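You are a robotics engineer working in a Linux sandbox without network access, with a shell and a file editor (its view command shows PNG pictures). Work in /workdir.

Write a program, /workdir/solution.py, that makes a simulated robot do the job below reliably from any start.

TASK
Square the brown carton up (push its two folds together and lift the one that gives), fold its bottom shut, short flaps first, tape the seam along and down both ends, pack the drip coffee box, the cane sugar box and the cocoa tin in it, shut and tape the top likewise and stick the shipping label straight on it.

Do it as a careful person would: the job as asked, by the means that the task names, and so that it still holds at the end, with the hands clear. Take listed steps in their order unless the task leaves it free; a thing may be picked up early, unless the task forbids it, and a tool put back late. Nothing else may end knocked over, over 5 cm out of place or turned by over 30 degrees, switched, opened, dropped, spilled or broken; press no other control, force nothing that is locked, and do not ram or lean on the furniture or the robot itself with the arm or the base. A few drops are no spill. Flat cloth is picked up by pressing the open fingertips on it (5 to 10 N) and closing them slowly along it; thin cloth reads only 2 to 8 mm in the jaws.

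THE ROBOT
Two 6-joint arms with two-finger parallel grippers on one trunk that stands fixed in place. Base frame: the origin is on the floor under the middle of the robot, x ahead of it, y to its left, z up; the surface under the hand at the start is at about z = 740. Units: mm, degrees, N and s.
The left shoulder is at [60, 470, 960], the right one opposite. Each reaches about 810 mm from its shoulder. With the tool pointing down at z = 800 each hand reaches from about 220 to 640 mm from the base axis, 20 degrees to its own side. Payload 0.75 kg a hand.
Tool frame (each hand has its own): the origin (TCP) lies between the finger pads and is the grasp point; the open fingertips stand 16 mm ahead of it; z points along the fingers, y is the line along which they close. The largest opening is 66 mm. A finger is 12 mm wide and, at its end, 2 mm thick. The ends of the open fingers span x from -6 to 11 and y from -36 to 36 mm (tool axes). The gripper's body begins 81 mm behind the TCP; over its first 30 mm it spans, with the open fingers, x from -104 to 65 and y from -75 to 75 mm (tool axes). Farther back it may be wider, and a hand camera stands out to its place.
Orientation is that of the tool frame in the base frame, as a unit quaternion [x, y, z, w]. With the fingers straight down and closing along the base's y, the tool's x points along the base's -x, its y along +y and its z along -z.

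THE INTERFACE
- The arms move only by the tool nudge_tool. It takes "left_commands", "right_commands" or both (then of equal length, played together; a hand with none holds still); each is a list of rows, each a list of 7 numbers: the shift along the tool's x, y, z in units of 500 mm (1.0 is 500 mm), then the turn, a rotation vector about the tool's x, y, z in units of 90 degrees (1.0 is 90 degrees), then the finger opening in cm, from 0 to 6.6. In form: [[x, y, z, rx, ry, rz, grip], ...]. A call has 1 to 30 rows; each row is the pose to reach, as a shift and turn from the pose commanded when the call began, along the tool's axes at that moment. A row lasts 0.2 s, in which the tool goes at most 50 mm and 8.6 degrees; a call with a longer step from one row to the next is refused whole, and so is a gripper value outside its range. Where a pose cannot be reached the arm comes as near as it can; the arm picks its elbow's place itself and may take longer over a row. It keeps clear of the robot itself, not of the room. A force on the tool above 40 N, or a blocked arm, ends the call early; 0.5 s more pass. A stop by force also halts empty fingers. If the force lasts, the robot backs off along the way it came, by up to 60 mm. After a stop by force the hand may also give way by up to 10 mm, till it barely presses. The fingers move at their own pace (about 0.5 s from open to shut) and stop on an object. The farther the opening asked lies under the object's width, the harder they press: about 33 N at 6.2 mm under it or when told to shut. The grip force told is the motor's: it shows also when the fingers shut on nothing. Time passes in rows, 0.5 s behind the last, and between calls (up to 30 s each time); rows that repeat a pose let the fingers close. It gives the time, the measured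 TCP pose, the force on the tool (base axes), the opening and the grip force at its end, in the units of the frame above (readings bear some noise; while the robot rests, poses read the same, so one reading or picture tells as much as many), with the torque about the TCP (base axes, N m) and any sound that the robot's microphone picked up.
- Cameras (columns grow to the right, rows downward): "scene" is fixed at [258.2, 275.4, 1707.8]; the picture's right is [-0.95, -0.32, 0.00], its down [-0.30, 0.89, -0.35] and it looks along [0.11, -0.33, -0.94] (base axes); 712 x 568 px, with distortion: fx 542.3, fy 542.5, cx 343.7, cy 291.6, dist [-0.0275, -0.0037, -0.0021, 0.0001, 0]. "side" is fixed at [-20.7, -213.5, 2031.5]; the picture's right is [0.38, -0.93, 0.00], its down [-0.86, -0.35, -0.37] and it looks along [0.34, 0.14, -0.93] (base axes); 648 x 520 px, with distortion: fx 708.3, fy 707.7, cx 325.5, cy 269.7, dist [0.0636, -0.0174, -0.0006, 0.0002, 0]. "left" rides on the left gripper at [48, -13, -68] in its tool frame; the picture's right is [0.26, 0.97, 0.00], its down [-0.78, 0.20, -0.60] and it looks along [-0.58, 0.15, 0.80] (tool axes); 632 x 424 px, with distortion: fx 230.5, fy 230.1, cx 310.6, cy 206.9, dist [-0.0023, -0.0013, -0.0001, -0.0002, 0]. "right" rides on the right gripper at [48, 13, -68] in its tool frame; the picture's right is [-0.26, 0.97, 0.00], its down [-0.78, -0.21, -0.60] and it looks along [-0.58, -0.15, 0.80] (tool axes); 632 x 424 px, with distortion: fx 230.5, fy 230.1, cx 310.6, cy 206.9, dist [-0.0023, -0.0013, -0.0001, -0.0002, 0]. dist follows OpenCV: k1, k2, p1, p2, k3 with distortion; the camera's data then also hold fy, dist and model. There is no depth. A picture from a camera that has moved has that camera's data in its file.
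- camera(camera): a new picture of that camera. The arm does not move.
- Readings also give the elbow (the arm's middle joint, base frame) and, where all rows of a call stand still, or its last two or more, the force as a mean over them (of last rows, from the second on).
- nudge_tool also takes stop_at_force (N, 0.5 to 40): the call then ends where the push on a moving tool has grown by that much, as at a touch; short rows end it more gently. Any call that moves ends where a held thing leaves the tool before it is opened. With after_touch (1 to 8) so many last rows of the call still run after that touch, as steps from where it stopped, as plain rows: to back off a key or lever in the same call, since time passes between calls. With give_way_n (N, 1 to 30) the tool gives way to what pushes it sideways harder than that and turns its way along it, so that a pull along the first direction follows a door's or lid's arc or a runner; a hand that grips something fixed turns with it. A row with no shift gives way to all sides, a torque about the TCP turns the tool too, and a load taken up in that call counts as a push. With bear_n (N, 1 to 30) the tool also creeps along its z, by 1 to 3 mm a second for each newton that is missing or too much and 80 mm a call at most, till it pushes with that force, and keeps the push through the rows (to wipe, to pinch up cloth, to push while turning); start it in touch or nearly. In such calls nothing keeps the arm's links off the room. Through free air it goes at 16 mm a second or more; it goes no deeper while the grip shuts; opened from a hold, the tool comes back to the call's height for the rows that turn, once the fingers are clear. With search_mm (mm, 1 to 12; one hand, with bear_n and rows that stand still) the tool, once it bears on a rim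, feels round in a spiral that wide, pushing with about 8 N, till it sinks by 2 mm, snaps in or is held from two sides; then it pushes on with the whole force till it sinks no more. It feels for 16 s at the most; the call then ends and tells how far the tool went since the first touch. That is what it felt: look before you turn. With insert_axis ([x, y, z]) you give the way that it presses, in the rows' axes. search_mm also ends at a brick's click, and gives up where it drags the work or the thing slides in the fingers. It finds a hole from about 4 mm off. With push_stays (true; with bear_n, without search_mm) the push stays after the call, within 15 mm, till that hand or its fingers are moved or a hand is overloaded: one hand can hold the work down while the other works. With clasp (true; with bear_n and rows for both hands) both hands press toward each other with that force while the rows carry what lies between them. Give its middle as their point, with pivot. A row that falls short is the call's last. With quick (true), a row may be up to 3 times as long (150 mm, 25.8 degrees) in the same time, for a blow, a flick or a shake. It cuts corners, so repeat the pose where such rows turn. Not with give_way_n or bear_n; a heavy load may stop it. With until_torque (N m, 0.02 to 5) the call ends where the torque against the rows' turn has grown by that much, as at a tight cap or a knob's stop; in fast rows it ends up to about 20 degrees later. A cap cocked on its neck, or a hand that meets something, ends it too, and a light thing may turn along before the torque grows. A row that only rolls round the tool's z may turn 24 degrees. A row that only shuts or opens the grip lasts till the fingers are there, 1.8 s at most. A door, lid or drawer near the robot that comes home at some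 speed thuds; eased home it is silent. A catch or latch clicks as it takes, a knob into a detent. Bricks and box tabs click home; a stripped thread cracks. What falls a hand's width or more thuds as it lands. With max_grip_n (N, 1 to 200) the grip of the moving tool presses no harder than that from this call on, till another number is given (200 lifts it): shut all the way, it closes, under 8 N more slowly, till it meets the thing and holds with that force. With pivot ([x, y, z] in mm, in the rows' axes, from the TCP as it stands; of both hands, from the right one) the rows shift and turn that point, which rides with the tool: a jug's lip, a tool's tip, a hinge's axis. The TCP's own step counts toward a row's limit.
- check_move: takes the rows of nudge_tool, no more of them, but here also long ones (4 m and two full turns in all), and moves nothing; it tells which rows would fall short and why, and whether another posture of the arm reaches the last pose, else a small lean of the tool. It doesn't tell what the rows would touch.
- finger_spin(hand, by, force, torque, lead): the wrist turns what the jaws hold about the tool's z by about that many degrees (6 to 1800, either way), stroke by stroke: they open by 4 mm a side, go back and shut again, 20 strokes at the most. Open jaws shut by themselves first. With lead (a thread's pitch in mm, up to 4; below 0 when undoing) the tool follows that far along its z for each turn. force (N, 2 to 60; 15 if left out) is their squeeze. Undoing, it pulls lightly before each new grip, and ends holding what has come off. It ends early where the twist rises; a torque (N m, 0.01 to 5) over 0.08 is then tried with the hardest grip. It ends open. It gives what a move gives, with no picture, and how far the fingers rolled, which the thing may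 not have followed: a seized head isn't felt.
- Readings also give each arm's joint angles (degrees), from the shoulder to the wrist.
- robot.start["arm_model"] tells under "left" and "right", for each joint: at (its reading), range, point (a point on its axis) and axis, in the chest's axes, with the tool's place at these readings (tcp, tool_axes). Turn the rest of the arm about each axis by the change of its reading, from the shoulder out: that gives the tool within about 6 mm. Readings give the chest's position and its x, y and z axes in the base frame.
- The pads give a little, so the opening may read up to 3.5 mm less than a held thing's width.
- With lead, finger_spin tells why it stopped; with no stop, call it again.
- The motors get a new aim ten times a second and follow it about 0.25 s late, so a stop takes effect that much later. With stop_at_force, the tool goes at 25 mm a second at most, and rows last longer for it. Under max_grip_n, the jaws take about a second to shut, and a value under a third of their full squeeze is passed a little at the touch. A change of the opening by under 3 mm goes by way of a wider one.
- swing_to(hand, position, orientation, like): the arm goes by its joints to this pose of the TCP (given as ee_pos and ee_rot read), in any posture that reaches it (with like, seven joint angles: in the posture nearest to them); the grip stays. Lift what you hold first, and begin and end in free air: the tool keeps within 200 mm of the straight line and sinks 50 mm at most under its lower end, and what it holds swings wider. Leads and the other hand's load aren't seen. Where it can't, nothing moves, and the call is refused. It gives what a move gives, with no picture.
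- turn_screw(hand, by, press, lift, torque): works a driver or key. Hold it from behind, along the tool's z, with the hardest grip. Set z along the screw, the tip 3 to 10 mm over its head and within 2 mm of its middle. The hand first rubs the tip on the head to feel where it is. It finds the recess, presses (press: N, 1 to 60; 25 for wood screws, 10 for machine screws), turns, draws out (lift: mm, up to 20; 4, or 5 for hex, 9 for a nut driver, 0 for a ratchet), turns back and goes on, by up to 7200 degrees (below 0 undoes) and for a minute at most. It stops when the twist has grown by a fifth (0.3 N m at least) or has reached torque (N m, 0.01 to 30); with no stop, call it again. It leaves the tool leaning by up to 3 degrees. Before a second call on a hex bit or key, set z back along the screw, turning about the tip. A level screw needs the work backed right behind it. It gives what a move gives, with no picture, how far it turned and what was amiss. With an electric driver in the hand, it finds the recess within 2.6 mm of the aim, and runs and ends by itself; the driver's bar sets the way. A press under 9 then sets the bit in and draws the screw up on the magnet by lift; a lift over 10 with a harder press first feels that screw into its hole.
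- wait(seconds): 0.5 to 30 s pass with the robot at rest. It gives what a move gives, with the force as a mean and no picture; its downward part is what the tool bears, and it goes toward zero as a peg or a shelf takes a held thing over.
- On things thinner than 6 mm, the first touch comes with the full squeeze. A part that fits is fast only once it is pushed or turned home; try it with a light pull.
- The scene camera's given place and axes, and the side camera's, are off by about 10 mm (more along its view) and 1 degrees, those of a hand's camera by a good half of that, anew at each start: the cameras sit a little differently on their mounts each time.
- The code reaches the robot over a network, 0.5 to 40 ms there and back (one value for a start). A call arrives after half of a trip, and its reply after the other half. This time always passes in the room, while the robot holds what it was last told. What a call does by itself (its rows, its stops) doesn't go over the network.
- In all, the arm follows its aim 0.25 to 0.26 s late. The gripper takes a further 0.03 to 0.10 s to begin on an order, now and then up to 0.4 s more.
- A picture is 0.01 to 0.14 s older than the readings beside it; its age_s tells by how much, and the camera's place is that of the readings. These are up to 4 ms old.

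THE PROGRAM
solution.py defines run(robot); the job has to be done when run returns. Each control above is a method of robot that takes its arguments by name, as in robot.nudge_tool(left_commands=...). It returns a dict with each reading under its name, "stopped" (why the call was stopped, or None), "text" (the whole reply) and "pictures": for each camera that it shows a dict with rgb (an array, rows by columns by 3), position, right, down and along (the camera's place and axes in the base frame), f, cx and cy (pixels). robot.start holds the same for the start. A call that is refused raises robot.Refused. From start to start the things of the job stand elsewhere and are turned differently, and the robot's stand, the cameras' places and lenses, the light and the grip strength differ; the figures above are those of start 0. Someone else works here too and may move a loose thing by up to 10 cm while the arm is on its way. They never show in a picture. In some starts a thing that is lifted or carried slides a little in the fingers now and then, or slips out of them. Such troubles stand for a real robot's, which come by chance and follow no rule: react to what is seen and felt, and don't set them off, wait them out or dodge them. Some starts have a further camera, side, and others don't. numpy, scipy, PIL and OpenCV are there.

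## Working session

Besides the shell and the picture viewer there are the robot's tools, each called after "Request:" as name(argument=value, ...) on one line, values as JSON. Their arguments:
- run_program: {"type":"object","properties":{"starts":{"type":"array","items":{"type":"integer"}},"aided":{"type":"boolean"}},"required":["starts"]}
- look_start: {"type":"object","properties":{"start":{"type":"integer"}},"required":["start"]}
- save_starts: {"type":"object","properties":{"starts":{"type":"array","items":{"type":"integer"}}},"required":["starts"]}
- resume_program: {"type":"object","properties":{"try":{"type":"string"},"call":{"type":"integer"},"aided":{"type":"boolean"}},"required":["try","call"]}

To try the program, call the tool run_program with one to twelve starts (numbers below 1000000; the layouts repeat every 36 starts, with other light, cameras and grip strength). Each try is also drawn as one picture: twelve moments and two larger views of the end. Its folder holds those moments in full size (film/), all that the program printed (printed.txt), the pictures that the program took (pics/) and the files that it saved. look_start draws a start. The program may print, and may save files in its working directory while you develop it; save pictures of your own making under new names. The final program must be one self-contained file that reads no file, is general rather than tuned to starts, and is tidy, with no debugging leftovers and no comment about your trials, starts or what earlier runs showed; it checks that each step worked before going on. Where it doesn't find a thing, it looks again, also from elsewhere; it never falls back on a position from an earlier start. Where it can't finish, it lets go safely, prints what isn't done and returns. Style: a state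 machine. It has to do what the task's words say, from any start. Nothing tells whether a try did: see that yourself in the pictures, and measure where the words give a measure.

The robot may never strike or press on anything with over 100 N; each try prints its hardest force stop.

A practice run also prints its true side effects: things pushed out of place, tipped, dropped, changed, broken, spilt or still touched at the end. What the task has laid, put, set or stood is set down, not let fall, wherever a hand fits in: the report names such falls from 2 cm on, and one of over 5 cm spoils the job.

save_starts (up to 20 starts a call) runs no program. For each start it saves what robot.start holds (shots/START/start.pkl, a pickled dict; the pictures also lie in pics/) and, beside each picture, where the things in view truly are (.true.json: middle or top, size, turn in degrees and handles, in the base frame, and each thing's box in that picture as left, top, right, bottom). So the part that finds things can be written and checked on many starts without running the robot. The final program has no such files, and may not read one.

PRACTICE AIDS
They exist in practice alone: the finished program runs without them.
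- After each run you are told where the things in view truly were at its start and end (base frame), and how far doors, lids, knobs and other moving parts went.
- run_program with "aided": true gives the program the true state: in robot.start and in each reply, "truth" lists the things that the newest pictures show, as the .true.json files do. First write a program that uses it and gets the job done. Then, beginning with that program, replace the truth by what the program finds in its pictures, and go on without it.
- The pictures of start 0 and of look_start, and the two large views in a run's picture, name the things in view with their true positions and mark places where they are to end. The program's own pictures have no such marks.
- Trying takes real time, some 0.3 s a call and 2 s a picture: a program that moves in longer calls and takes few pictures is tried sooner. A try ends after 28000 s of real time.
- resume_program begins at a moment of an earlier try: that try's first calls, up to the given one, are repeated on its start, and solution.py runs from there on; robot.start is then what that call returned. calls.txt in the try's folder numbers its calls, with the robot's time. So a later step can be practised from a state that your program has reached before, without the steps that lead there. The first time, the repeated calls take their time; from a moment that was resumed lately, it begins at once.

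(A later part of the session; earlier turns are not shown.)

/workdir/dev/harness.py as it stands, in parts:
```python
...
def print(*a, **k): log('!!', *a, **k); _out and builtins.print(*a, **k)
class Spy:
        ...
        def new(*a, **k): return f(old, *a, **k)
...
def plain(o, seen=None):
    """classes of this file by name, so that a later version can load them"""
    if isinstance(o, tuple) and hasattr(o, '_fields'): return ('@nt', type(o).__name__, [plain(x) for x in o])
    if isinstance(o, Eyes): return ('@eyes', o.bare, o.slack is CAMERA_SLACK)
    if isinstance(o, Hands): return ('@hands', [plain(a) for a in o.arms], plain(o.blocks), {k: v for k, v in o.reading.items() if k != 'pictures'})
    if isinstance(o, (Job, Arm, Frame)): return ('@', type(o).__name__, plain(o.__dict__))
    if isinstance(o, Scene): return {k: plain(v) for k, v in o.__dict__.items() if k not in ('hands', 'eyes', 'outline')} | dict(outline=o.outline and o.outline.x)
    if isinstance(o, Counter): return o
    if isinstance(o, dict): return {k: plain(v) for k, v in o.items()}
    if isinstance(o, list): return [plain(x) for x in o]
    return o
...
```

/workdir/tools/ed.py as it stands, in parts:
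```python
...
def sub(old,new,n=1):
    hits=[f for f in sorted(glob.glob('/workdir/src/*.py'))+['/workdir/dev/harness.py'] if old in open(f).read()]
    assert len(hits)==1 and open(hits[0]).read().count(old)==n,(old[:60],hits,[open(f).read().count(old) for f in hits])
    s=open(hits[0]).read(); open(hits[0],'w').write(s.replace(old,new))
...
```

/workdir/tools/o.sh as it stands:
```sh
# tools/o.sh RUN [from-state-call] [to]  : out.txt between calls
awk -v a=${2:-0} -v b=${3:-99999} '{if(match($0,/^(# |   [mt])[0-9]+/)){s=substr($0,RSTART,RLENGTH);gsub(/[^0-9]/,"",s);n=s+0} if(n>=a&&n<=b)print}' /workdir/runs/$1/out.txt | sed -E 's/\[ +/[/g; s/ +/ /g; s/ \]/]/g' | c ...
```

```bash
cd /workdir && sed -i "s/^    if isinstance(o, Counter): return o\n    if isinstance(o, dict): return {k: plain/XX/" dev/harness.py && python3 - <<'E'
p='/workdir/dev/harness.py'
s=open(p).read()
s=s.replace("    if isinstance(o, Eyes): return ('@eyes'","    if isinstance(o, TapeRun): return None\n    if isinstance(o, Eyes): return ('@eyes'",1)
open(p,'w').write(s)
E
W=150 tools/o.sh 075_start61 503 545 | grep -v '^ m5[2-4]'; W=150 tools/o.sh 075_start61 100 150 | grep -v '^ m' | head -40
```

```text
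# 504 tape t=772 real=1388
 enter 504 right room 14 option [0] [-8 17 101 0 62 155]
 find [508] red q 0.91 [429.9 -541.8 15.8] 0.0s
 = gun [429.9 -541.8] err [2.1 3.3] -1.2
 enter 508 right room 14 option [0] [-9 17 101 0 62 156]
 m510 r [470 -532 774] e[0 -2 1] F[1 1 2] g46 
 m511 r [470 -532 745] e[-1 -2 -1] F[-1 0 2] g46 
 m512 r [470 -532 743] e[-1 -2 4] F[-4 0 11] g46 
 m513 r [470 -532 742] e[-1 -2 7] F[-7 2 17] g46 
 m514 r [470 -532 749] e[0 -2 3] F[4 0 -3] g46 
 m515 r [470 -531 749] e[-1 -1 4] F[3 0 0] g22 
 m516 r [522 -469 749] e[2 -3 2] F[-5 -1 3] g22 
 fit [518] q 0.21 [0.7 0.7 1.6 6.1]
 m519 r [461 -464 821] e[0 2 -4] F[1 0 -1] g22 
 t521 true -113 79 v 8 psi 150 est -124 65 want -126 65 145 0 0 gap 21.7
 fit [523] q 0.19 [-5.8 -3.2 7.4 0.3]
 t524 true -143 -36 v -17 psi 152 est -156 -49 want -156 -48 146 0 0 gap 21.7
 t525 true -121 -34 v -17 psi 152 est -133 -49 want -132 -48 146 0 0 gap 21.7
 t526 true -121 -34 v -15 psi 151 est -132 -47 want -120 -48 146 2 0 gap 21.8
 t527 true -121 -33 v -17 psi 151 est -121 -45 want -120 -48 146 2 0 gap 21.9
 t528 true -121 -33 v -18 psi 152 est -120 -45 want -120 -48 146 4 -1 gap 21.9
 t529 true -121 -25 v -17 psi 155 est -120 -39 want -120 -40 150 4 -1 gap 21.9
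 t530 true -121 -16 v -17 psi 159 est -119 -31 want -120 -32 154 4 -1 gap 21.9
 t531 true -120 -7 v -17 psi 164 est -119 -22 want -120 -24 158 4 -1 gap 21.9
 t532 true -118 3 v -17 psi 168 est -117 -13 want -120 -16 162 4 -1 gap 21.9
 t533 true -109 10 v -18 psi 172 est -110 -4 want -120 -8 166 4 -1 gap 21.9
 t534 true -116 27 v -17 psi 171 est -113 23 want -114 24 166 0 0 gap 21.9
 fit [536] q 0.32 [-6. 3.7 12.1 2.1]
 t537 true -159 -42 v -52 psi 152 est -156 -46 want -156 -48 146 0 0 gap 21.9
 t538 true -135 -45 v -54 psi 151 est -132 -49 want -132 -48 146 0 0 gap 21.9
 t539 true -122 -45 v -51 psi 151 est -120 -49 want -120 -48 146 2 0 gap 21.9
 t540 true -123 -44 v -56 psi 151 est -119 -48 want -120 -48 146 6 -1 gap 22.0
 t541 true -122 -30 v -85 psi 156 est -107 -40 want -120 -40 150 6 -1 gap 22.1
 t542 true -122 -25 v -85 psi 158 est -113 -35 want -120 -32 154 6 -1 gap 22.2
 t543 true -123 -12 v -82 psi 164 est -112 -24 want -120 -24 158 6 -1 gap 22.2
 t544 true -124 -5 v -80 psi 168 est -113 -15 want -120 -16 162 6 -1 gap 22.2
 t545 true -132 8 v -78 psi 167 est -113 24 want -114 24 162 0 0 gap 22.2
# 108 clear_table t=146 real=224
# 108 lay_out t=146 real=224
 find [112] card q 0.99 [479.8 -167.9 -90.4] 0.0s
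 = flat [479.8 -167.9 -90.4] err [-3.2 4.1 -0.4]
 enter 112 right room 14 option [0] [36 33 81 1 56 -3]
 find [119] card q 0.99 [390. -112.7 -84.8] 0.0s
 = flat [390. -112.7 -84.8] err [-3. 5.2 -0.5]
# 119 square t=162 real=255
 enter 119 left room 14 option [0] [46 27 96 21 41 -53]
 enter 120 right room 14 option [0] [8 18 117 42 52 -115]
 find [123] card q 0.86 [388.3 -105.9 -84.6] 0.1s
# 141 stand_up t=199 real=341
 find [146, 151] card q 0.85 [376.8 -45.2 -84.7 89.9] 0.1s
 enter 151 left room 5 option [0] [43 15 135 -28 -42 -34]
 enter 153 right room 12 option [0] [14 33 99 66 86 -85]
 find [156] card q 0.79 [339.3 38.2 -83.3 89.9] 0.1s
!! stand_up: the carton has been moved
```

```bash
cd /workdir && W=150 tools/o.sh 075_start52 575 600; W=150 tools/o.sh 075_start65 450 462
```

```text
 m588 l [291 96 805] e[2 -1 12] F[-1 1 5] g66 r [469 -119 795] e[1 1 2] F[-7 -3 2] g66 
 SHORT 589 left rm can: row 1 (row 1: the arm would meet the robot's body; short by 19.0 mm and 2.0 degrees)
 m590 l [305 75 787] e[-3 1 -6] F[-2 2 2] g66 r [450 -96 796] e[1 2 3] F[10 3 -3] g66 
 m591 l [307 75 786] e[-1 1 -6] F[-11 13 3] g66 r [449 -95 796] e[0 2 4] F[10 -10 -3] g66 D57 
 MOVED 592 drip coffee box [346. 21. 768.] -> [334. -69. 768.]
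 MOVED 592 cane sugar box [346. 21. 804.] -> [334. -69. 804.]
 MOVED 592 cocoa tin [407. -53. 767.] -> [388. -148. 767.]
 m592 l [300 -12 787] e[-3 1 -5] F[-10 19 6] g66 r [428 -194 796] e[1 3 5] F[3 -12 6] g66 
 m593 l [300 -13 785] e[-3 0 -6] F[0 3 3] g66 r [430 -196 794] e[3 1 2] F[-2 0 2] g66 
 SHORT 594 left rm can: row 1 (row 1: the arm would meet the robot's body; short by 3.0 mm and 0.0 degrees)
 m595 l [297 12 796] e[8 4 4] F[7 -6 -7] g66 r [443 -218 793] e[2 -1 2] F[-5 -2 1] g66 
 m596 l [277 17 998] e[-6 1 7] F[-1 0 -2] g66 r [447 -226 997] e[1 0 5] F[0 -1 -3] g66 
 find [600, 604] card q 0.98 [364.3 -105. -56.1 0.1 90. 90. 90. 85.3] 0.1s
 = carton [364.3 -105. -56.] flaps [90 90 90 85] err [1.5 2.3] 0.0 z 792 
 enter 605 left room 8 option [6] [53 36 102 35 -43 -96]
 find [608] card q 0.90 [331.1 -76.2 -57.1 -0. 90. 90. 90. 85.3] 0.0s
 find [610] white q 0.00 [570.9 69.3 32.] 0.0s
 find [610] light q 0.00 [570.9 69.3 32.] 0.0s
 m450 l [361 164 892] e[-2 1 -2] F[3 -3 -2] g66 r [387 -189 896] e[1 1 2] F[5 1 -2] g66 btf=-24 ftf=-25 ltf=60 rtf=66
 m451 l [410 100 889] e[-1 1 0] F[-2 2 2] g66 r [338 -125 892] e[0 1 3] F[3 1 -2] g66 btf=-24 ftf=-25 ltf=60 rtf=66
 m452 l [386 72 846] e[5 3 3] F[0 4 7] g66 r [371 -97 850] e[2 2 6] F[-6 -7 9] g66 btf=-14 ftf=-10 ltf=102 rtf=97
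 m453 l [383 59 861] e[4 1 5] F[1 3 3] g66 r [375 -88 864] e[1 0 7] F[-4 -4 2] g66 btf=19 ftf=13 ltf=98 rtf=94
 m454 l [372 43 868] e[3 1 4] F[5 3 2] g66 r [390 -76 869] e[3 0 4] F[-6 -6 6] g66 btf=45 ftf=42 ltf=96 rtf=96
 m455 l [365 41 862] e[2 -1 3] F[5 -1 9] g48 r [390 -75 862] e[-1 3 4] F[-9 -3 10] g52 btf=54 ftf=56 ltf=95 rtf=96
 STOP 456 in row 3 (right hand): the held thing left the tool; the commanded pose is now the measured 
 STOP 457 in row 2 (right hand): the held thing left the tool; the commanded pose is now the measured 
 STOP 458 in row 2 (right hand): the held thing left the tool; the commanded pose is now the measured 
 m459 l [358 39 855] e[1 -1 3] F[7 -3 10] g35 r [392 -72 856] e[-4 5 4] F[-2 1 15] g36 btf=66 ftf=68 ltf=96 rtf=95
 m461 l [360 33 868] e[-4 -5 3] F[0 -2 0] g66 r [389 -70 866] e[-3 3 1] F[2 4 2] g66 btf=49 ftf=40 ltf=96 rtf=98
 m462 l [344 63 884] e[-2 0 -4] F[1 -3 -3] g66 r [412 -100 883] e[3 -2 -5] F[0 0 -3] g66 btf=37 ftf=38 ltf=86 rtf=86
```

```bash
cd /workdir && ls runs/075_start61/see_05* && python3 -c "
from PIL import Image
import glob
fs=['runs/075_start61/see_0518.jpg','runs/075_start61/see_0523.jpg','runs/075_start61/see_0536.jpg']+sorted(glob.glob('runs/075_start61/see_05[45]*.jpg'))[:1]
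ims=[Image.open(f) for f in fs]
print([i.size for i in ims])
W=Image.new('RGB',(ims[0].width*2,ims[0].height*2))
for k,i in enumerate(ims): W.paste(i,((k%2)*ims[0].width,(k//2)*ims[0].height))
W.save('/tmp/a.png')
"; W=150 tools/o.sh 075_start61 546 600 | grep -v '^ m' | head -60
```

```text
runs/075_start61/see_0504.jpg
runs/075_start61/see_0508.jpg
runs/075_start61/see_0518.jpg
runs/075_start61/see_0523.jpg
runs/075_start61/see_0536.jpg
runs/075_start61/see_0548.jpg
runs/075_start61/see_0573.jpg
[(632, 424), (632, 424), (632, 424), (632, 424)]
 t546 true -121 20 v -61 psi 135 est -107 25 want -108 24 140 0 0 gap 22.1
 fit [548] q 0.65 [-3.6 0.4 -22.8 4.1]
 t549 true -100 22 v 11 psi 94 est -94 28 want -100 26 98 0 0 gap 22.0
 t550 true -101 15 v 14 psi 93 est -96 22 want -100 19 98 0 0 gap 22.0
 t551 true -98 13 v 14 psi 94 est -96 18 want -100 12 98 0 4 gap 22.0 rip
 t552 true -98 12 v 12 psi 94 est -93 19 want -100 12 98 0 4 gap 21.7
 t553 true -102 12 v 10 psi 93 est -96 12 want -100 12 98 0 4 gap 21.7
 t554 true -85 13 v 8 psi 85 est -79 9 want -80 12 90 0 5 gap 21.7 rip
 t555 true -68 13 v 12 psi 85 est -61 12 want -60 12 90 0 5 gap 21.7
 t556 true -48 13 v 10 psi 85 est -41 12 want -40 12 90 0 5 gap 21.7 rip
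 t557 true -27 12 v 5 psi 85 est -20 12 want -20 12 90 0 5 gap 21.7
 t561 true -6 12 v 5 psi 75 est 0 9 want 0 12 79 0 5 gap 21.7 rip
 t562 true 16 13 v 2 psi 64 est 22 8 want 20 12 69 0 5 gap 21.7 rip
 t563 true 36 13 v 3 psi 54 est 42 9 want 40 12 58 0 5 gap 21.7 rip
 t564 true 56 13 v -1 psi 43 est 61 8 want 60 12 48 0 5 gap 21.7 rip
 t565 true 74 13 v 3 psi 33 est 78 8 want 78 12 38 0 5 gap 21.7 rip
 t566 true 78 12 v 4 psi 33 est 81 12 want 84 12 38 0 4 gap 21.9
 t567 true 84 12 v 2 psi 33 est 88 11 want 90 12 38 0 4 gap 21.7
 t568 true 90 13 v 5 psi 32 est 92 13 want 96 12 38 0 4 gap 22.0 rip
 t569 true 98 12 v 3 psi 33 est 101 12 want 102 12 38 0 4 gap 22.0
 t570 true 114 7 v -3 psi 34 est 115 7 want 108 12 38 0 4 gap 22.0
 t571 true 127 -0 v 3 psi 20 est 129 -4 want 128 -4 24 0 0 gap 21.7
 fit [573] q 0.35 [-8. 8.5 -6.3 4.3]
 t574 true 125 -7 v 13 psi 20 est 126 -9 want 128 -5 24 0 0 gap 21.7
 t575 true 122 -7 v 11 psi 21 est 121 -7 want 120 -8 24 -3 0 gap 21.7
 t576 true 122 -5 v 9 psi 21 est 119 -3 want 120 -5 24 -4 0 gap 21.7
 t577 true 121 -10 v 6 psi 21 est 120 -9 want 120 -12 24 -4 0 gap 21.7
 t578 true 122 -19 v 3 psi 22 est 119 -16 want 120 -20 24 -4 0 gap 21.8 rip
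 t579 true 120 -28 v -0 psi 22 est 124 -31 want 120 -29 24 -4 0 gap 22.2
 t580 true 121 -38 v -7 psi 26 est 118 -35 want 120 -38 30 -4 0 gap 22.1
 t581 true 120 -50 v -8 psi 27 est 123 -49 want 120 -48 30 -4 0 gap 22.3 rip
 t582 true 120 -50 v -4 psi 27 est 121 -50 want 120 -54 30 -4 0 gap 22.4
 t583 true 121 -55 v -7 psi 32 est 120 -53 want 120 -54 36 -4 0 gap 22.4 snap rip
 t584 true 120 -56 v -5 psi 39 est 122 -54 want 120 -54 42 -4 0 gap 22.7
 t585 true 120 -62 v -2 psi 46 est 124 -58 want 120 -54 48 -4 0 gap 23.5
 t586 true 123 -62 v -3 psi 52 est 126 -55 want 120 -54 54 -4 0 gap 24.1 snap
 t587 true 158 -54 v -8 psi 50 est 164 -48 want 160 -48 54 0 0 gap 24.3
 t589 true -200 15 v 35 psi 106 est -199 42 want -170 60 120 0 0 gap 21.5
# 596 check_gun t=903 real=1724
 find [601] red q 0.95 [432.6 -537.1 16.] 0.0s
 = pose hub up [432.6 -537.1] 16 true [429.0, -544.0, 769.0] 17.0 0
```

View /tmp/a.png

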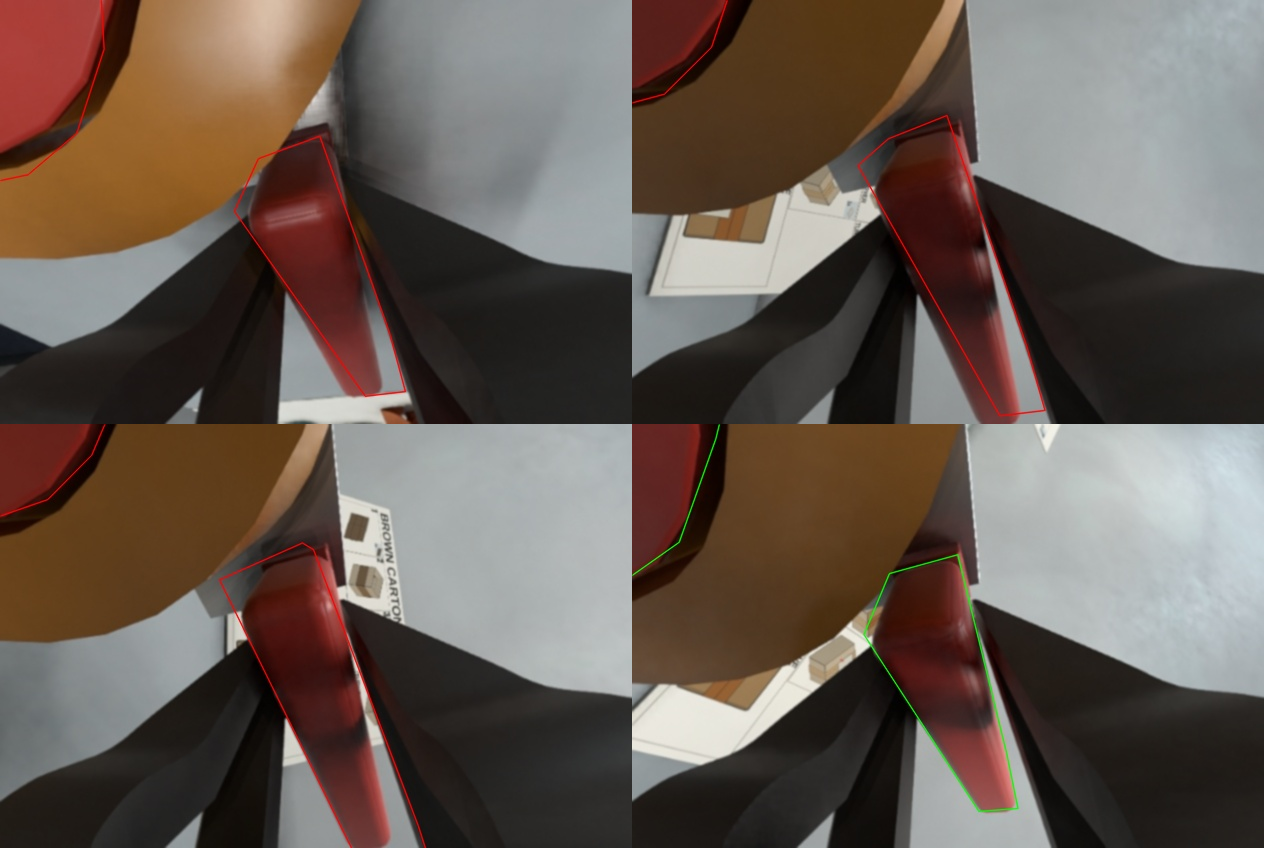

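```bash
cd /workdir && grep -n "def held_gun" -B8 -A22 src/d_shapes.py; grep -n "GUN_" src/d_shapes.py | head -20; sed -n '/^def fit/,/^def find/p' src/c_vision.py; grep -n "grips" -B8 -A6 dev/harness.py; ls tools
```

```text
121-
122-def on_feeder(x, picture):
123-    """Whether the dark top of the feeder shows on three sides of a label."""
124-    around = np.array([(u, v, 0) for u in (-10, 10, 30, 50, 70) for v in (-45, 45)] + [(70, 0, 0), (70, 20, 0), (70, -20, 0)])
125-    ahead = Frame(x[0], x[1], wrap(x[2], 180), LABEL_HEIGHT)
126-    return picture.sample(picture.value < .75 * picture.grey, ahead.place(around)).mean() > .8
127-
128-
129:def held_gun(hand, grip, spread):
130-    """The gun's handle and hub in the hand. Unknowns: how far the gun has slid along and across the fingers, and how
131-    far it has turned about their closing line and about the tool's axis."""
132-    def hulls(x):
133-        p, R = shifted_grip(grip, x)
134-        return [hand.p + (part - p) @ R @ hand.R.T for part in GUN_RED]
135-
136-    return Shape("red", hulls, spread, 360)
137-
138-
139-def shifted_grip(grip, x):
140-    p, R = grip
141-    return p + R @ vec(x[0], 0, x[1]), R @ turn(vec(0, x[2], x[3]))
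142-
143-
34:GUN_HANDLE = vec(-230.5, 33.2, 0)
35:GUN_RED = [cuboid((-64.5, 64.5), (-10.3, 10.3), (-14, 14)) + GUN_HANDLE, cylinder(-106, 60, 38, (25.3,))]
36:GUN_ROLL = cylinder(-106, 60, 54, (-25, 25))
37:GUN_HEIGHT = TABLE + 29
38:LYING_GUN = rigid("red", [part - GUN_HANDLE for part in GUN_RED], GUN_HEIGHT, 360)
44:        return rigid(colour, [(part - GUN_HANDLE) @ (turn(-incline * Y) @ turn(roll * X)).T], TABLE + height, 360)
50:    return posed("red", GUN_RED[0]), check
53:GUN_POSES = {"hub up": gun_pose(0, 0, 29, "red", GUN_RED[1], 0.75),
54:             "on edge": gun_pose(-90, 21.5, 33, "card", GUN_ROLL, 0.33),
55:             "hub down": gun_pose(180, 5, 21, "card", GUN_ROLL, 0.12)}
134:        return [hand.p + (part - p) @ R @ hand.R.T for part in GUN_RED]
def fit(shape, guess, pictures, camera_covariance=None):
    """Adjust a shape's unknowns, and slightly the cameras' poses, till its outline lies on the patches' edges."""
    count, n = len(pictures), len(guess)
    sizes = [len(hull) for hull in shape.hulls(guess)]
    if camera_covariance is None:
        camera_covariance = np.diag(np.concatenate([picture.slack for picture in pictures]) ** 2)
    prior = np.diag(np.r_[shape.spread ** -2.0, np.zeros(6 * count)])
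    prior[n:, n:] = np.linalg.inv(camera_covariance)
    start = np.r_[guess, np.zeros(6 * count)]
    state, evidence = start.copy(), {}
    for sweep, scale in enumerate((20, 20, 14, 10, 7, 5, 4, 3, 2, 1.5, 1.2, 1, 1, 1)):
        corners = np.vstack(shape.hulls(state[:n]))
        varied = [np.vstack(shape.hulls(state[:n] + step)) for step in 0.1 * np.eye(n)]
        normal, gradient, agreeing = prior.copy(), prior @ (state - start), []
        for k, picture in enumerate(pictures):
            if sweep in (0, 5) and (blobs := blobs_on(picture, shape, state[:n])):
                evidence[k] = picture.edges(blobs, shape.colour, len(sizes) == 1)
            if k not in evidence or len(evidence[k][0]) < 10:
                agreeing.append(0)
                continue
            points, own = evidence[k]
            columns = np.r_[:n, n + 6 * k:n + 6 * k + 6]
            nudge = state[columns[n:]]
            pixels = picture.project(corners, nudge)
            slopes = (np.array([picture.project(c, nudge) for c in varied]
                               + [picture.project(corners, nudge + step) for step in 0.1 * np.eye(6)]) - pixels) / 0.1
            error, ends, normals = edge_distance(points, np.split(pixels, np.cumsum(sizes)[:-1]))
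            sides = pixels[ends[:, 1]] - pixels[ends[:, 0]]
            t = np.clip(((points - pixels[ends[:, 0]]) * sides).sum(1) / ((sides ** 2).sum(1) + 1e-9), 0, 1)[:, None]
            jacobian = -((slopes[:, ends[:, 0]] * (1 - t) + slopes[:, ends[:, 1]] * t) * normals).sum(2).T
            counts = own | (error > -max(1.5, scale / 3))
            weights = counts / (scale ** 2 + error ** 2) / 2
            normal[np.ix_(columns, columns)] += jacobian.T @ (jacobian * weights[:, None])
            gradient[columns] += jacobian.T @ (error * weights)
            agreeing.append((abs(error) < 2).sum() / max(counts.sum(), 20))
        state -= np.linalg.solve(normal, gradient)
    nudges = state[n:].reshape(count, 6)
    quality = min(min(agreement, coverage(picture, shape, state[:n], nudge))
                  for picture, nudge, agreement in zip(pictures, nudges, agreeing))
    return Sighting(shape, state[:n], quality, nudges)


def best_of(sightings):
    return max(sightings, key=lambda sighting: sighting.quality)


def coverage(picture, shape, x, nudge):
    """The share of a silhouette that has the shape's colour; what is dark or coloured otherwise may hide some."""
    polygons = picture.silhouette(shape.hulls(x), nudge)
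    expected, blobs = picture.filled(polygons), blobs_on(picture, shape, x)
    if len(polygons) == 1 and blobs:
        blobs = [cv2.convexHull(np.vstack(blobs))[:, 0]]
    seen = picture.filled(blobs)
    whole = max(expected.sum(), cv2.contourArea(polygons[0]), 1)
    shown = (expected & seen).sum()
    return min(shown / max((expected & (seen | picture.plain)).sum(), 1), 1.6 * shown / whole)


def find(shape, expected, pictures, within, check=None):
160-    SPY = Spy(robot, RESUME[1] if RESUME else 0); JOB = job = Job(SPY)
161-    if RESUME:
162-        d, T = pickle.load(open(f'/workdir/runs/{RESUME[0]}/state_{RESUME[1]}.pkl', 'rb')); d = d[2]; h, e = d.pop('hands'), d.pop('eyes'); SPY.T = {**T, **SPY.T}
163-        job.scene.__dict__.update(revive(d.pop('scene'))); job.__dict__.update(revive(d)); job.eyes.bare = e[1]; x = job.scene.outline; job.scene.outline = None if x is None else Sighting({3: FLAT_CARTON, 4: TUBE, 8: standing_carton(False), 12: standing_carton(True)}[len(x)], x, 1, None); job.eyes.slack = CAMERA_SLACK if e[2] else LOOSE_CAMERA_SLACK
164-        for a, b in zip(job.hands.arms, revive(h[1])): a.__dict__.update(b.__dict__)
165-        job.hands.blocks = revive(h[2]); job.hands.reading = {**h[3], **job.hands.reading}; job.state = STATE or job.state; job.setbacks.clear()
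166-    try: job.run()
167-    except Exception: log(traceback.format_exc()); raise
168:    finally: log(f'# {SPY.n} end t={SPY.t:.0f} real={time.time() - T0:.0f}'); pickle.dump((SPY.log, PICS), open('log.pkl', 'wb')); pickle.dump(GRIPS, open('grips.pkl', 'wb'))
b.sh
cal1.py
cal2.py
cam.py
col.py
crop.py
dry.py
ed.py
ends.py
fingers.py
gunturn.py
jf.py
jf2.py
jf3.py
last.sh
layout.py
maxf.py
mk.sh
montage.py
o.sh
out.sh
s.sh
slips.py
taperr.py
v.py
vis0.py
```

```bash
cd /workdir && grep -n "GRIPS" -B4 -A4 dev/harness.py | head -40; for f in runs/07[0235]_*/out.txt; do awk -v f=$f '/^# [0-9]+ tape/{printf "\n%s ", substr(f,6,11)} /^ *fit/ && intape{gsub(/ +/," "); printf "%s |", substr($0,index($0,"q"))} /^# /{intape=($3=="tape")}' $f; done | cut -c1-190 | head -130
```

```text
125-    r = old(s, name); o = s.creases.place(cuboid(range(-99, 100, 2), range(-69, 70, 2), (0,))); cv2.imwrite(f'see_{LAST.n:04d}.jpg', LAST.rgb[..., ::-1] - 4)
126-    log('  = shares', *['%.2f' % (4 * LAST.sample(LAST.mask(g.colour), o).sum() / g.size[0] / g.size[1]) for g in GOODS.values()]); t = SPY.T.get(name); b = s.creases; c = true_carton(); log('  = in carton', name, r, *([np.round([(t['centre'] - c[:3]) @ b.u, (t['centre'] - c[:3]) @ b.v, t['centre'][2]]), 'yaw %.0f' % wrap(t['yaw'] - c[3], 180)] if t else [])); return r
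127-@hook(globals(), 'measure_grip')
128-def _(old, eyes, grip, spread):
129:    r = old(eyes, grip, spread); GRIPS.append((SPY.n, grip, r, eyes.hands.where(eyes.hands.right)[:2], SPY.now.get('red tape gun'))); return r
130:GRIPS = []
131-@hook(Job, 'advance')
132-def _(old, s):
133-    robot, s.hands.robot = s.hands.robot, None
134-    pickle.dump((plain(s), SPY.T), open(f'state_{SPY.n}.pkl', 'wb')); s.hands.robot = robot
--
164-        for a, b in zip(job.hands.arms, revive(h[1])): a.__dict__.update(b.__dict__)
165-        job.hands.blocks = revive(h[2]); job.hands.reading = {**h[3], **job.hands.reading}; job.state = STATE or job.state; job.setbacks.clear()
166-    try: job.run()
167-    except Exception: log(traceback.format_exc()); raise
168:    finally: log(f'# {SPY.n} end t={SPY.t:.0f} real={time.time() - T0:.0f}'); pickle.dump((SPY.log, PICS), open('log.pkl', 'wb')); pickle.dump(GRIPS, open('grips.pkl', 'wb'))

070_start20 q 0.76 [-2.6 1. -0.1 0. ] |q 0.56 [ 0. 0.1 1.3 -0. ] |q 0.73 [ 0.6 -0.5 -0.2 -1. ] |q 0.39 [ 1.7 -0.5 -1.3 -1.6] |
070_start20 q 0.75 [-3. 1.1 -0.7 -0.2] |q 0.77 [ 0.8 -0.6 2.6 0.4] |q 0.58 [ 0.1 0.3 -0.6 -0.8] |q 0.40 [-1.1 0.2 -0.3 -1.8] |
070_start21 q 0.18 [-0.5 7.6 -1.3 -1.3] |q 0.59 [-1.2 -4.3 4. 1.3] |q 0.63 [-1.8 -0. 0. -0.4] |q 0.46 [-0.1 1. -0. -1.1] |
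070_start21 q 0.27 [-3.9 5.9 0.2 -1.3] |q 0.67 [-0.5 -1.8 3.9 1.3] |q 0.67 [-1. 0.2 -0.2 -0.3] |q 0.43 [-0.1 0.1 0.7 -1.5] |
070_start23 q 0.39 [-1.5 4.1 -0.5 -0.5] |q 0.62 [-1.7 -1.9 2.5 0.7] |q 0.68 [-1.7 -0. 0.3 -0.5] |q 0.42 [-1.4 1.4 -1.2 -1.2] |
070_start23 q 0.40 [-3.5 6. -0.8 -0.4] |q 0.69 [-1.1 -2.4 3.8 0.8] |q 0.56 [-1.6 0.1 0.4 0.1] |q 0.41 [-0.9 0.2 -1.1 -1.4] |
070_start26 q 0.42 [ 0.5 0.7 0.1 -3.6] |q 0.49 [-0. 0.3 4.3 3.4] |q 0.41 [ 0.2 -0.5 0.6 -0.2] |q 0.46 [ 0.1 -2. -1.5 -0.7] |
070_start26 q 0.53 [-1.4 0.3 -0.4 -0.3] |q 0.47 [ 0.5 -1. 3. 0.2] |q 0.43 [ 0.1 0. -0.9 -1.9] |q 0.57 [-1. -1.3 -0.8 -3.9] |
070_start30 q 0.47 [-2.5 2.2 -0.2 -1.1] |q 0.63 [-0.4 -2.1 3.4 1.5] |q 0.61 [-0.4 0. 0.2 -0.5] |q 0.29 [-0.8 0.3 -2.2 -1.3] |
070_start30 q 0.45 [-3. 2.3 -1.1 -0.2] |q 0.64 [-0.8 -2.7 3.1 0.5] |q 0.51 [-0.6 -0.1 0.8 -1.6] |q 0.57 [-0.5 2.7 -2.9 -4. ] |
070_start31 q 0.75 [-0.2 2.5 -0.1 -0.5] |q 0.32 [-1.2 -0.3 1.9 0.1] |q 0.36 [-0.8 0.1 0.4 -0.9] |q 0.49 [-0.6 -0.5 0.5 -0.7] |
070_start31 q 0.80 [ 0.7 3.1 0.2 -0. ] |q 0.35 [-1.3 -0.5 3.3 -0.2] |q 0.38 [-1.7 0.1 0.4 0.5] |q 0.69 [-1.1 -0.1 -0.1 -0.1] |
070_start32 q 0.61 [ 2.7 0.1 -0.3 0.2] |q 0.45 [-8.6 0.9 4.2 -0.1] |q 0.44 [-9.8 -0.5 0.2 -0.9] |q 0.48 [ 2. -0.9 -0.2 -0.3] |
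070_start32 q 0.45 [-2.5 3.4 0.8 0.4] |q 0.28 [ 1.5 -11.5 -5.1 0.4] |q 0.49 [-0.4 -7.4 3.2 0.4] |q 0.61 [-0.5 -0.2 0.6 -0.7] |q 0.64 [-1.6 -1.2 -0.8 -1.3] |
070_start34 q 0.65 [-0.8 0.3 -0.2 -1.5] |q 0.68 [-0.6 -0.6 3.1 1.5] |q 0.66 [-5.7 -0.5 1.1 -1.4] |q 0.49 [-11. 0.1 0.5 -1.2] |
070_start34 q 0.56 [-3. 4.4 -0.4 -1.1] |q 0.68 [-0.3 -2. 4.3 1.8] |q 0.66 [-7.3 0.2 2.1 -0.1] |q 0.43 [-6.5 0.2 1. -0.6] |
070_start34 q 0.54 [-3.1 5.9 -0.4 -1.6] |q 0.62 [-0.5 -2.4 4.8 2.1] |q 0.61 [-0.7 1.3 -0.8 -0.7] |q 0.38 [-0.1 0.3 0.2 -1.4] |
070_start36 q 0.49 [-1.8 4.1 -0.2 0.3] |q 0.69 [-1.2 -2.3 4.2 0. ] |q 0.72 [-1.4 0. 0.2 0.4] |q 0.40 [-2.4 -0.2 -2. 0.2] |
070_start36 q 0.46 [-1.3 5.2 -0.3 -0.2] |q 0.65 [-1. -2.2 3.8 0.4] |q 0.57 [-0.8 0.5 -0.6 0.4] |q 0.40 [-2.2 -0.5 -2. -1.4] |
070_start38 q 0.63 [-5.1 0.7 1. 0.9] |q 0.70 [ 0.2 0.5 3.5 -0.1] |q 0.67 [ 0.6 1. -0.4 -1.1] |q 0.46 [-0.1 -0.4 -1.5 -1.5] |
070_start38 q 0.68 [-3.9 0.6 0.1 0.6] |q 0.61 [ 0.6 1.2 2.6 -0.1] |q 0.36 [-0.2 0.9 0.8 0.6] |q 0.65 [-1.8 -1. 4.4 0.1] |
070_start38 q 0.64 [-3.8 1.7 0.4 0.7] |q 0.67 [ 0.4 1. 2.9 -0.1] |q 0.52 [-0.1 0.2 1.4 0.5] |q 0.60 [-1.2 0.5 5.9 0. ] |
070_start39 q 0.40 [-1. 3. 0.2 -0.3] |q 0.70 [-1.5 -1.6 3.6 0.5] |q 0.73 [-1. -0.3 0.4 0.8] |q 0.44 [-1.4 -0.1 -2.4 -0.5] |
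070_start39 q 0.42 [-1.8 2.7 0.1 -0.2] |q 0.70 [-1.4 -1.8 3.4 0.4] |q 0.72 [-1.6 -0.1 -0.1 0.1] |q 0.56 [-0.4 0.7 0.1 -1.2] |
072_start32 q 0.42 [ 3.6 -0.9 0.4 0.4] |q 0.40 [-1.3 0.1 0.1 -0. ] |q 0.52 [-1.7 0. -0.4 -0.9] |q 0.46 [-2.9 -1.4 -0.7 -0.8] |
072_start37 q 0.44 [-4.7 6. -0.3 -0.7] |q 0.71 [-0.3 -1.3 4.2 0.8] |q 0.70 [-0.2 -0.1 -0.3 -0.3] |q 0.34 [-0.7 -0. 0.9 -0.7] |
072_start37 q 0.47 [-4.3 6. -0.2 -0.2] |q 0.68 [-0.3 -1.8 5.1 0.4] |q 0.74 [-0.8 1.3 -2. -1.8] |q 0.40 [-2.5 -2.3 3.3 -0.7] |
072_start40 q 0.73 [-0.1 2.6 -0.9 -0.4] |q 0.64 [-0.7 -0.3 5.3 0.5] |q 0.64 [-0.6 -1. 0.4 -0.8] |q 0.36 [-1.5 -0.5 -1.1 -1.3] |
072_start40 q 0.77 [-1.5 -0.3 -0.6 -0.3] |q 0.44 [-1.1 -1. 5.3 0.7] |q 0.43 [-1. -0.1 0.1 -1. ] |q 0.36 [-1.1 0.3 -1.9 -2. ] |
072_start41 q 0.69 [-2.6 4.1 -0.7 -1.8] |q 0.62 [ 0. -1.4 3.6 1.7] |q 0.53 [ 0.5 0.5 -0. -1.6] |q 0.60 [-0.1 -0.6 -0. -1.4] |
072_start41 q 0.56 [-1.6 4.2 -1. -0.5] |q 0.46 [-0.7 -1.6 3.1 0.4] |q 0.78 [-0.6 -0.5 0. -0.5] |q 0.70 [-0.9 0.5 -0. -1.8] |
072_start43 q 0.79 [ 2.7 -1.7 0.7 -0.1] |q 0.51 [-3.5 0.4 2.4 0.2] |q 0.43 [-3.5 -0.2 0.2 -0.8] |q 0.50 [-3.5 -1.7 -1.7 -0.7] |
072_start43 q 0.76 [-1. 0.1 -0.7 0.2] |q 0.56 [ 0.3 -1.7 1.7 -0.2] |q 0.53 [ 0.4 0.1 0.3 -0.7] |q 0.61 [ 0.5 -1.3 -2. -1.3] |
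072_start44 q 0.41 [-0.3 1.9 -1.8 -1.4] |q 0.54 [-2.1 -3.2 4.9 1.7] |q 0.51 [-1.9 -0.7 0.3 0.2] |q 0.68 [-1.1 -1.4 0.2 -0.3] |
072_start44 q 0.26 [ 2.1 3.3 -1.7 -0.9] |q 0.45 [-2.6 -3.3 8.2 0.9] |q 0.43 [-2.8 -0.3 -0.7 -1.5] |q 0.58 [-2.3 -1.7 1.3 -2.5] |
072_start45 q 0.74 [-1.3 4.6 0.2 -0.2] |q 0.36 [-1.4 -1.1 2.8 0.1] |q 0.38 [-1.3 -0.2 0.2 -0.1] |q 0.32 [-2.8 -1.1 -1.7 -0.1] |
072_start45 q 0.78 [-1.2 3.5 0.3 -0. ] |q 0.42 [-1.1 -1. 2.6 0.2] |q 0.36 [-1.4 -0.2 0.1 -0.6] |q 0.43 [-2.7 -1.2 -1.4 -1.1] |
072_start46 q 0.54 [-3.2 3.8 0.2 -4.7] |q 0.34 [0.3 2.2 4.7 3.5] |q 0.31 [-0.3 0.5 0.3 -0.6] |q 0.55 [-1.3 -2.4 1.5 -1.1] |
072_start46 q 0.42 [-1.8 4.1 0.4 0. ] |q 0.00 [12. 0. 0. 0.] |
072_start46 q 0.53 [-2.8 4. -0. -4.6] |q 0.33 [0.1 2.4 4.6 3.2] |q 0.62 [-4. 0.4 0.4 -0.6] |q 0.29 [-5.4 2.2 -0.5 1. ] |
072_start46 q 0.51 [-2.3 3.5 -0. -0. ] |q 0.38 [-0. 0.2 3. -0.1] |q 0.51 [-0.1 0.2 -0.4 -0.4] |q 0.70 [-0.7 -0.3 0.7 -1.3] |
072_start47 q 0.89 [-0.2 -0.3 0.2 0.3] |q 0.45 [ 0. -0.3 2.2 -0.2] |q 0.54 [-0.2 0.2 -0.4 -1.1] |q 0.72 [-1.1 -1.7 -0.1 -0.5] |
072_start47 q 0.87 [-0.6 3.6 -0.1 0.4] |q 0.41 [-0.4 -0.1 2.2 -0.3] |q 0.42 [-0.5 0.1 -0.3 -0.9] |q 0.76 [-0.7 -0.6 0.5 -1.4] |
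072_start48 q 0.23 [-0. 6.2 -0.5 -1.5] |q 0.59 [-2.1 -1.2 4.3 1.4] |q 0.63 [-1.9 -0.2 0.1 -1.6] |q 0.37 [-2.8 -0.2 0.8 -2. ] |
072_start48 q 0.19 [ 2.7 5.5 -1.1 -0. ] |q 0.55 [-2.8 -2.6 3.8 0.1] |q 0.63 [-2.8 0.6 -0.1 -0.8] |q 0.58 [-3.3 0.3 0.2 -1.7] |
073_start32 q 0.56 [ 3.4 -0.8 0.2 0.4] |q 0.41 [-1.4 0.4 0. -0.1] |q 0.43 [-1.7 -0.1 0.6 -1.4] |q 0.48 [-2.7 -0.9 -1.1 -1.1] |
073_start32 q 0.34 [0.2 3.4 0.1 0.5] |q 0.35 [-0.3 -1.4 2.1 -0. ] |q 0.38 [-0.1 0.1 0.2 -0.9] |q 0.42 [-1.6 -0.8 -1.3 -1.9] |
073_start42 q 0.44 [-1.1 5.5 -0.6 -2. ] |q 0.77 [-0.3 -0.6 4.5 2.1] |q 0.75 [ 0. -0.4 0. -1. ] |q 0.58 [-1.3 -2. 1.5 -1.5] |
073_start42 q 0.35 [ 0.4 4.3 -0. -0. ] |q 0.72 [-0.7 -2.7 2.3 0.5] |q 0.72 [-0.6 0.3 -0.5 -1. ] |q 0.37 [-1.7 -0.9 -2.3 -1.5] |
073_start42 q 0.31 [ 0.6 -0. -0.2 -0.3] |q 0.59 [-0.9 -1.8 2.5 0.6] |q 0.71 [-0.5 0.2 -0.2 -0.7] |q 0.37 [-1.8 0. -7.7 -2.5] |
073_start42 q 0.50 [-0.6 1.2 -0.7 0. ] |q 0.58 [-0.5 -1.4 3.5 0.3] |q 0.69 [-0.3 0. -0.1 -1.3] |q 0.48 [-1.6 -1.7 -0.1 -1.8] |
073_start49 q 0.83 [ 2.4 4. 0.3 -2.4] |q 0.47 [-1.9 -0. 2.9 2.5] |q 0.47 [-1.7 -0.2 0.2 -0.4] |q 0.42 [-1.5 -1.7 -1.8 -0.5] |
073_start49 q 0.87 [ 0.7 0.3 0. -0.7] |q 0.48 [-1.1 -1.4 2.1 1.1] |q 0.48 [-1.7 0.7 -0.8 -1.8] |q 0.61 [-1.2 -1.6 -0.8 -1.5] |
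073_start50 q 0.71 [-0.3 -0.1 -0.5 -0.7] |q 0.58 [ 0.6 -0. 0.5 0.4] |q 0.58 [ 0.3 -0.9 -0.4 -0.7] |q 0.63 [ 2.1 -0.7 0.1 0.1] |
073_start50 q 0.71 [-1. 3.3 0.1 -1.3] |q 0.62 [ 0.2 -1.1 2.2 1.4] |q 0.57 [-0.1 0. 1.1 -0.7] |q 0.55 [ 1.5 0.6 -0.9 -1.5] |
073_start51 q 0.72 [-2.2 5.9 -0.7 -0.3] |q 0.75 [-1. -1.7 4.4 0.6] |q 0.71 [-0.9 -0. -0.6 0.5] |q 0.61 [-0.5 0.5 0.4 0.6] |
073_start51 q 0.71 [-3.9 5.2 -1.1 -0.2] |q 0.71 [-0.4 -2.2 4. 0.4] |q 0.68 [-1. 0.1 -0.6 -0.3] |q 0.65 [-0. 1.4 -0.2 -1.2] |
073_start52 q 0.78 [ 0.1 1.3 -0.6 -6.1] |q 0.36 [ 0.1 -0. 5.7 5.9] |q 0.40 [0.5 0.1 0.1 0.2] |q 0.47 [ 0.1 -1.1 0.6 0.3] |
073_start52 q 0.75 [ 1. -2.1 -0.5 -0.5] |q 0.36 [-0.4 -0.5 2. 0.4] |q 0.33 [-0.4 0.1 -0.7 -1.1] |q 0.43 [-1.1 -1.1 -0.9 -1.6] |
073_start53 q 0.77 [ 1.7 -0.6 -0.3 -1. ] |q 0.52 [-1.1 0.3 1.4 0.7] |q 0.61 [-1. -0.4 0.5 -0.4] |q 0.56 [ 0.2 -1.4 -4.7 -0.9] |
073_start53 q 0.78 [ 1.4 1.5 0.1 -1.3] |
073_start53 q 0.73 [-3.8 4.4 0.2 -0.9] |q 0.73 [-0. -1.2 2. 0.8] |q 0.71 [-0.4 0.3 0.1 -0. ] |q 0.56 [ 0.8 1.1 -0.1 -0.9] |
073_start54 q 0.86 [-1.8 4.8 -0.1 -1.1] |q 0.35 [0.1 0.8 3.5 1.1] |q 0.72 [ 0.5 0.1 -0.1 -0.6] |q 0.47 [ 0.5 -1.9 0.6 -0.7] |
073_start54 q 0.88 [-0.2 1.8 -0.3 -0.5] |q 0.52 [-0.3 -0.2 3.3 0.8] |q 0.44 [-0.4 0.1 -0.8 -0.3] |q 0.66 [-0.7 -1.5 1.3 0.8] |
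073_start55 q 0.59 [-7.4 1.7 -0.4 -0.2] |q 0.45 [-0.4 -1.5 3.5 0.7] |q 0.49 [-0.2 -0.4 0.2 -0.2] |q 0.31 [ 1.3 2.1 -3.6 -1.3] |
073_start55 q 0.76 [-3.4 5.2 -0.6 -0.8] |q 0.42 [ 0.2 -0.9 3.5 0.8] |q 0.71 [-0.3 -0.4 -0.1 -0.2] |q 0.58 [ 0.9 0.2 -0.9 -1.7] |
073_start58 q 0.58 [-1.5 3.3 0.4 -1.4] |q 0.69 [-0.7 -1.2 2.5 1.3] |q 0.71 [-0.4 -0.3 0.4 -1.6] |q 0.36 [-0.9 0.8 -2. -2.1] |
073_start58 q 0.63 [-1.9 4.1 0.5 -0.8] |q 0.71 [-0.3 -1.7 1.9 0.7] |q 0.69 [-0.2 -0.2 0.7 -1.2] |q 0.41 [-0.6 0.2 -2.5 -2.9] |
073_start80 q 0.29 [ 1.6 1.9 -1.6 -0.5] |q 0.41 [-0.9 -3.3 3.2 0.5] |q 0.41 [-1. -0. 0.1 -0.4] |q 0.50 [-0.7 -1.1 -2.6 -0.7] |
073_start80 q 0.27 [-3.1 1.9 -1.1 -0.5] |q 0.41 [-1.5 -2.8 3.9 0.9] |q 0.43 [-1.6 -0.2 0.4 0.2] |q 0.48 [-1.1 0. -0.9 -0.9] |
075_start27 q 0.32 [-1.8 3.8 0.7 0.2] |q 0.80 [-2.6 1.2 3.2 -0.2] |q 0.82 [-3.2 0.1 0.2 0.2] |q 0.74 [-1.3 -1.8 0.8 0.5] |
075_start27 q 0.53 [-4.2 4.8 0.4 0.1] |q 0.46 [-1.3 -0.3 2.5 -0.1] |q 0.77 [-1.7 0. -0.1 0.2] |q 0.69 [-0.6 -1.1 0.5 -0.7] |
075_start52 q 0.74 [ 1.6 1. 0.4 -6.5] |q 0.28 [-0.6 0.6 5.4 6.4] |q 0.39 [-0.3 -0.4 0.6 0.2] |q 0.48 [-3.1 -1.3 0.6 0.2] |
075_start52 q 0.78 [ 2.8 -2.6 -0.3 -0.8] |q 0.38 [-2.7 -0.1 8.8 0.9] |q 0.58 [-2.6 -0.7 0.2 0.2] |q 0.50 [-6.4 0.3 1.5 -1.1] |
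075_start60 q 0.79 [-1.7 5.4 -0. -2.4] |q 0.43 [ 0.1 -0.1 4.4 1.8] |q 0.70 [ 0.2 -0.4 -0.2 -0.8] |q 0.35 [ 1.2 0.6 -0.6 -0.8] |
075_start60 q 0.81 [ 1.5 1.1 -0.2 -0.7] |q 0.50 [-1.4 -1. 1.6 0.3] |q 0.47 [-1.2 0. -0.4 -0.4] |q 0.43 [-1.6 -0.1 -4.8 -1.2] |
075_start61 q 0.84 [ 1.1 2.1 -0.4 -3.1] |q 0.36 [-1.4 -0. 3. 2.4] |q 0.39 [-1.2 0.4 0.4 -1.9] |q 0.54 [-1.8 -0.1 0.2 -1.7] |
075_start61 q 0.21 [0.7 0.7 1.6 6.1] |q 0.19 [-5.8 -3.2 7.4 0.3] |q 0.32 [-6. 3.7 12.1 2.1] |q 0.65 [ -3.6 0.4 -22.8 4.1] |q 0.35 [-8. 8.5 -6.3 4.3] |
075_start61 q 0.36 [-0. 0.4 0.6 0.8] |q 0.39 [-0.4 -0.5 2.4 -0.9] |q 0.34 [-3. -0.5 0.7 -1.3] |q 0.45 [-3.5 0.1 -0.9 -2.2] |
075_start63 q 0.26 [-1.6 5.7 -0.2 -0.7] |q 0.72 [ 0.4 -2. 4.5 1. ] |q 0.68 [ 0.4 0.1 0.2 -0.1] |q 0.51 [-1. -0.7 -2. -0.7] |
075_start63 q 0.17 [ 0.3 4. -0. -0.6] |q 0.72 [-0.7 -3. 5.6 0.9] |q 0.73 [-1. 1. -1.7 0.4] |q 0.41 [-1.4 -0.5 -0.5 -1.6] |
075_start64 q 0.60 [-5.2 2.2 -0.9 -0.3] |q 0.68 [ 0.6 -1.3 2.9 0.4] |q 0.70 [ 0.9 0. -0.2 -0. ] |q 0.47 [ 0.3 -0.5 -1. -0.7] |
075_start64 q 0.60 [-0.3 1.7 0.6 -0.1] |q 0.69 [-2.3 -0.9 0.6 0.2] |q 0.58 [-2.5 1.6 -1.3 -1.4] |q 0.47 [-3.1 -1. 1.4 -3.5] |
075_start65 q 0.85 [-3.7 4.1 0.1 -0.5] |q 0.32 [ 0.1 2. 1.6 -0.4] |q 0.32 [ 0.1 0.3 -0.2 -1.5] |q 0.56 [ 0. -2.6 1.7 -0.9] |
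075_start65 q 0.86 [-4.7 3.8 0. -0.4] |q 0.30 [ 0.3 1.9 1.4 -0.4] |q 0.77 [ 0.2 -1.9 0.2 -1.9] |q 0.62 [ 0.1 -0. 0.4 -2.6] |
075_start69 q 0.30 [-2.4 5.3 0. -0.5] |q 0.70 [ 0.8 -2. 4.2 0.9] |q 0.66 [ 1. -0.2 -0.2 -0.3] |q 0.41 [ 0. -1. -1.5 -1.4] |
075_start69 q 0.31 [-3.4 1.8 -0.2 -0.8] |q 0.52 [ 0.2 -2.2 5.6 1.3] |q 0.58 [-0.2 0.8 -0.3 0.5] |q 0.44 [-1.7 0.2 1.5 -0.2] |
075_start71 q 0.84 [-0.5 1.8 -0.2 -0.7] |q 0.55 [-0.9 -0.6 1. 0.7] |q 0.59 [-0.9 0.2 -0.4 -1.1] |q 0.67 [ 0.5 -0.5 0.7 -1.2] |
075_start71 q 0.77 [-2.4 4.3 0.6 -0.6] |q 0.39 [-0.9 -0.3 1.7 0.2] |q 0.36 [-0.8 -0.3 -0.5 -1.4] |q 0.68 [ 0.2 -0.4 0.3 -2.3] |
075_start76 q 0.77 [-0.9 -1.6 0.8 1.1] |q 0.61 [ 0.6 -0.7 2.2 -0.3] |q 0.62 [ 0.2 0.6 -0.2 0.6] |q 0.45 [-1.7 -1. -0.5 1.3] |
075_start76 q 0.69 [-3. 1.4 1.1 1. ] |q 0.55 [-0.2 -1.1 3.2 0.3] |q 0.69 [-0.4 0.8 -0.5 1.6] |q 0.41 [-1.5 0.6 -0.8 0.9] |
075_start78 q 0.80 [ 3.5 2.5 0. -1.1] |q 0.47 [-2.3 0.4 1.8 0.7] |q 0.72 [-2.6 -0.8 -0.3 -0.9] |q 0.56 [-1.5 -1.6 -2.2 -1. ] |
075_start78 q 0.75 [-1.3 3.7 -0.5 -0.7] |q 0.68 [-2. -0.6 2.5 0.6] |q 0.69 [-1.5 0.3 -0.4 -1.7] |q 0.28 [-2.4 -0.5 -0.3 -2.4] |
075_start82 q 0.47 [-1.2 4.6 -0.1 -1.9] |q 0.50 [-0.2 -0. 4.6 1.6] |q 0.52 [ 0. 0.1 -0. -0.3] |q 0.50 [-1.4 -2. 0.4 0. ] |
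075_start82 q 0.35 [-1.5 5.6 0.5 -0.5] |q 0.37 [ 0. -0.5 3.6 0.4] |q 0.75 [-1.1 0.4 -1.1 0.4] |q 0.46 [-3.1 -1.9 -0.5 0.9] |
```

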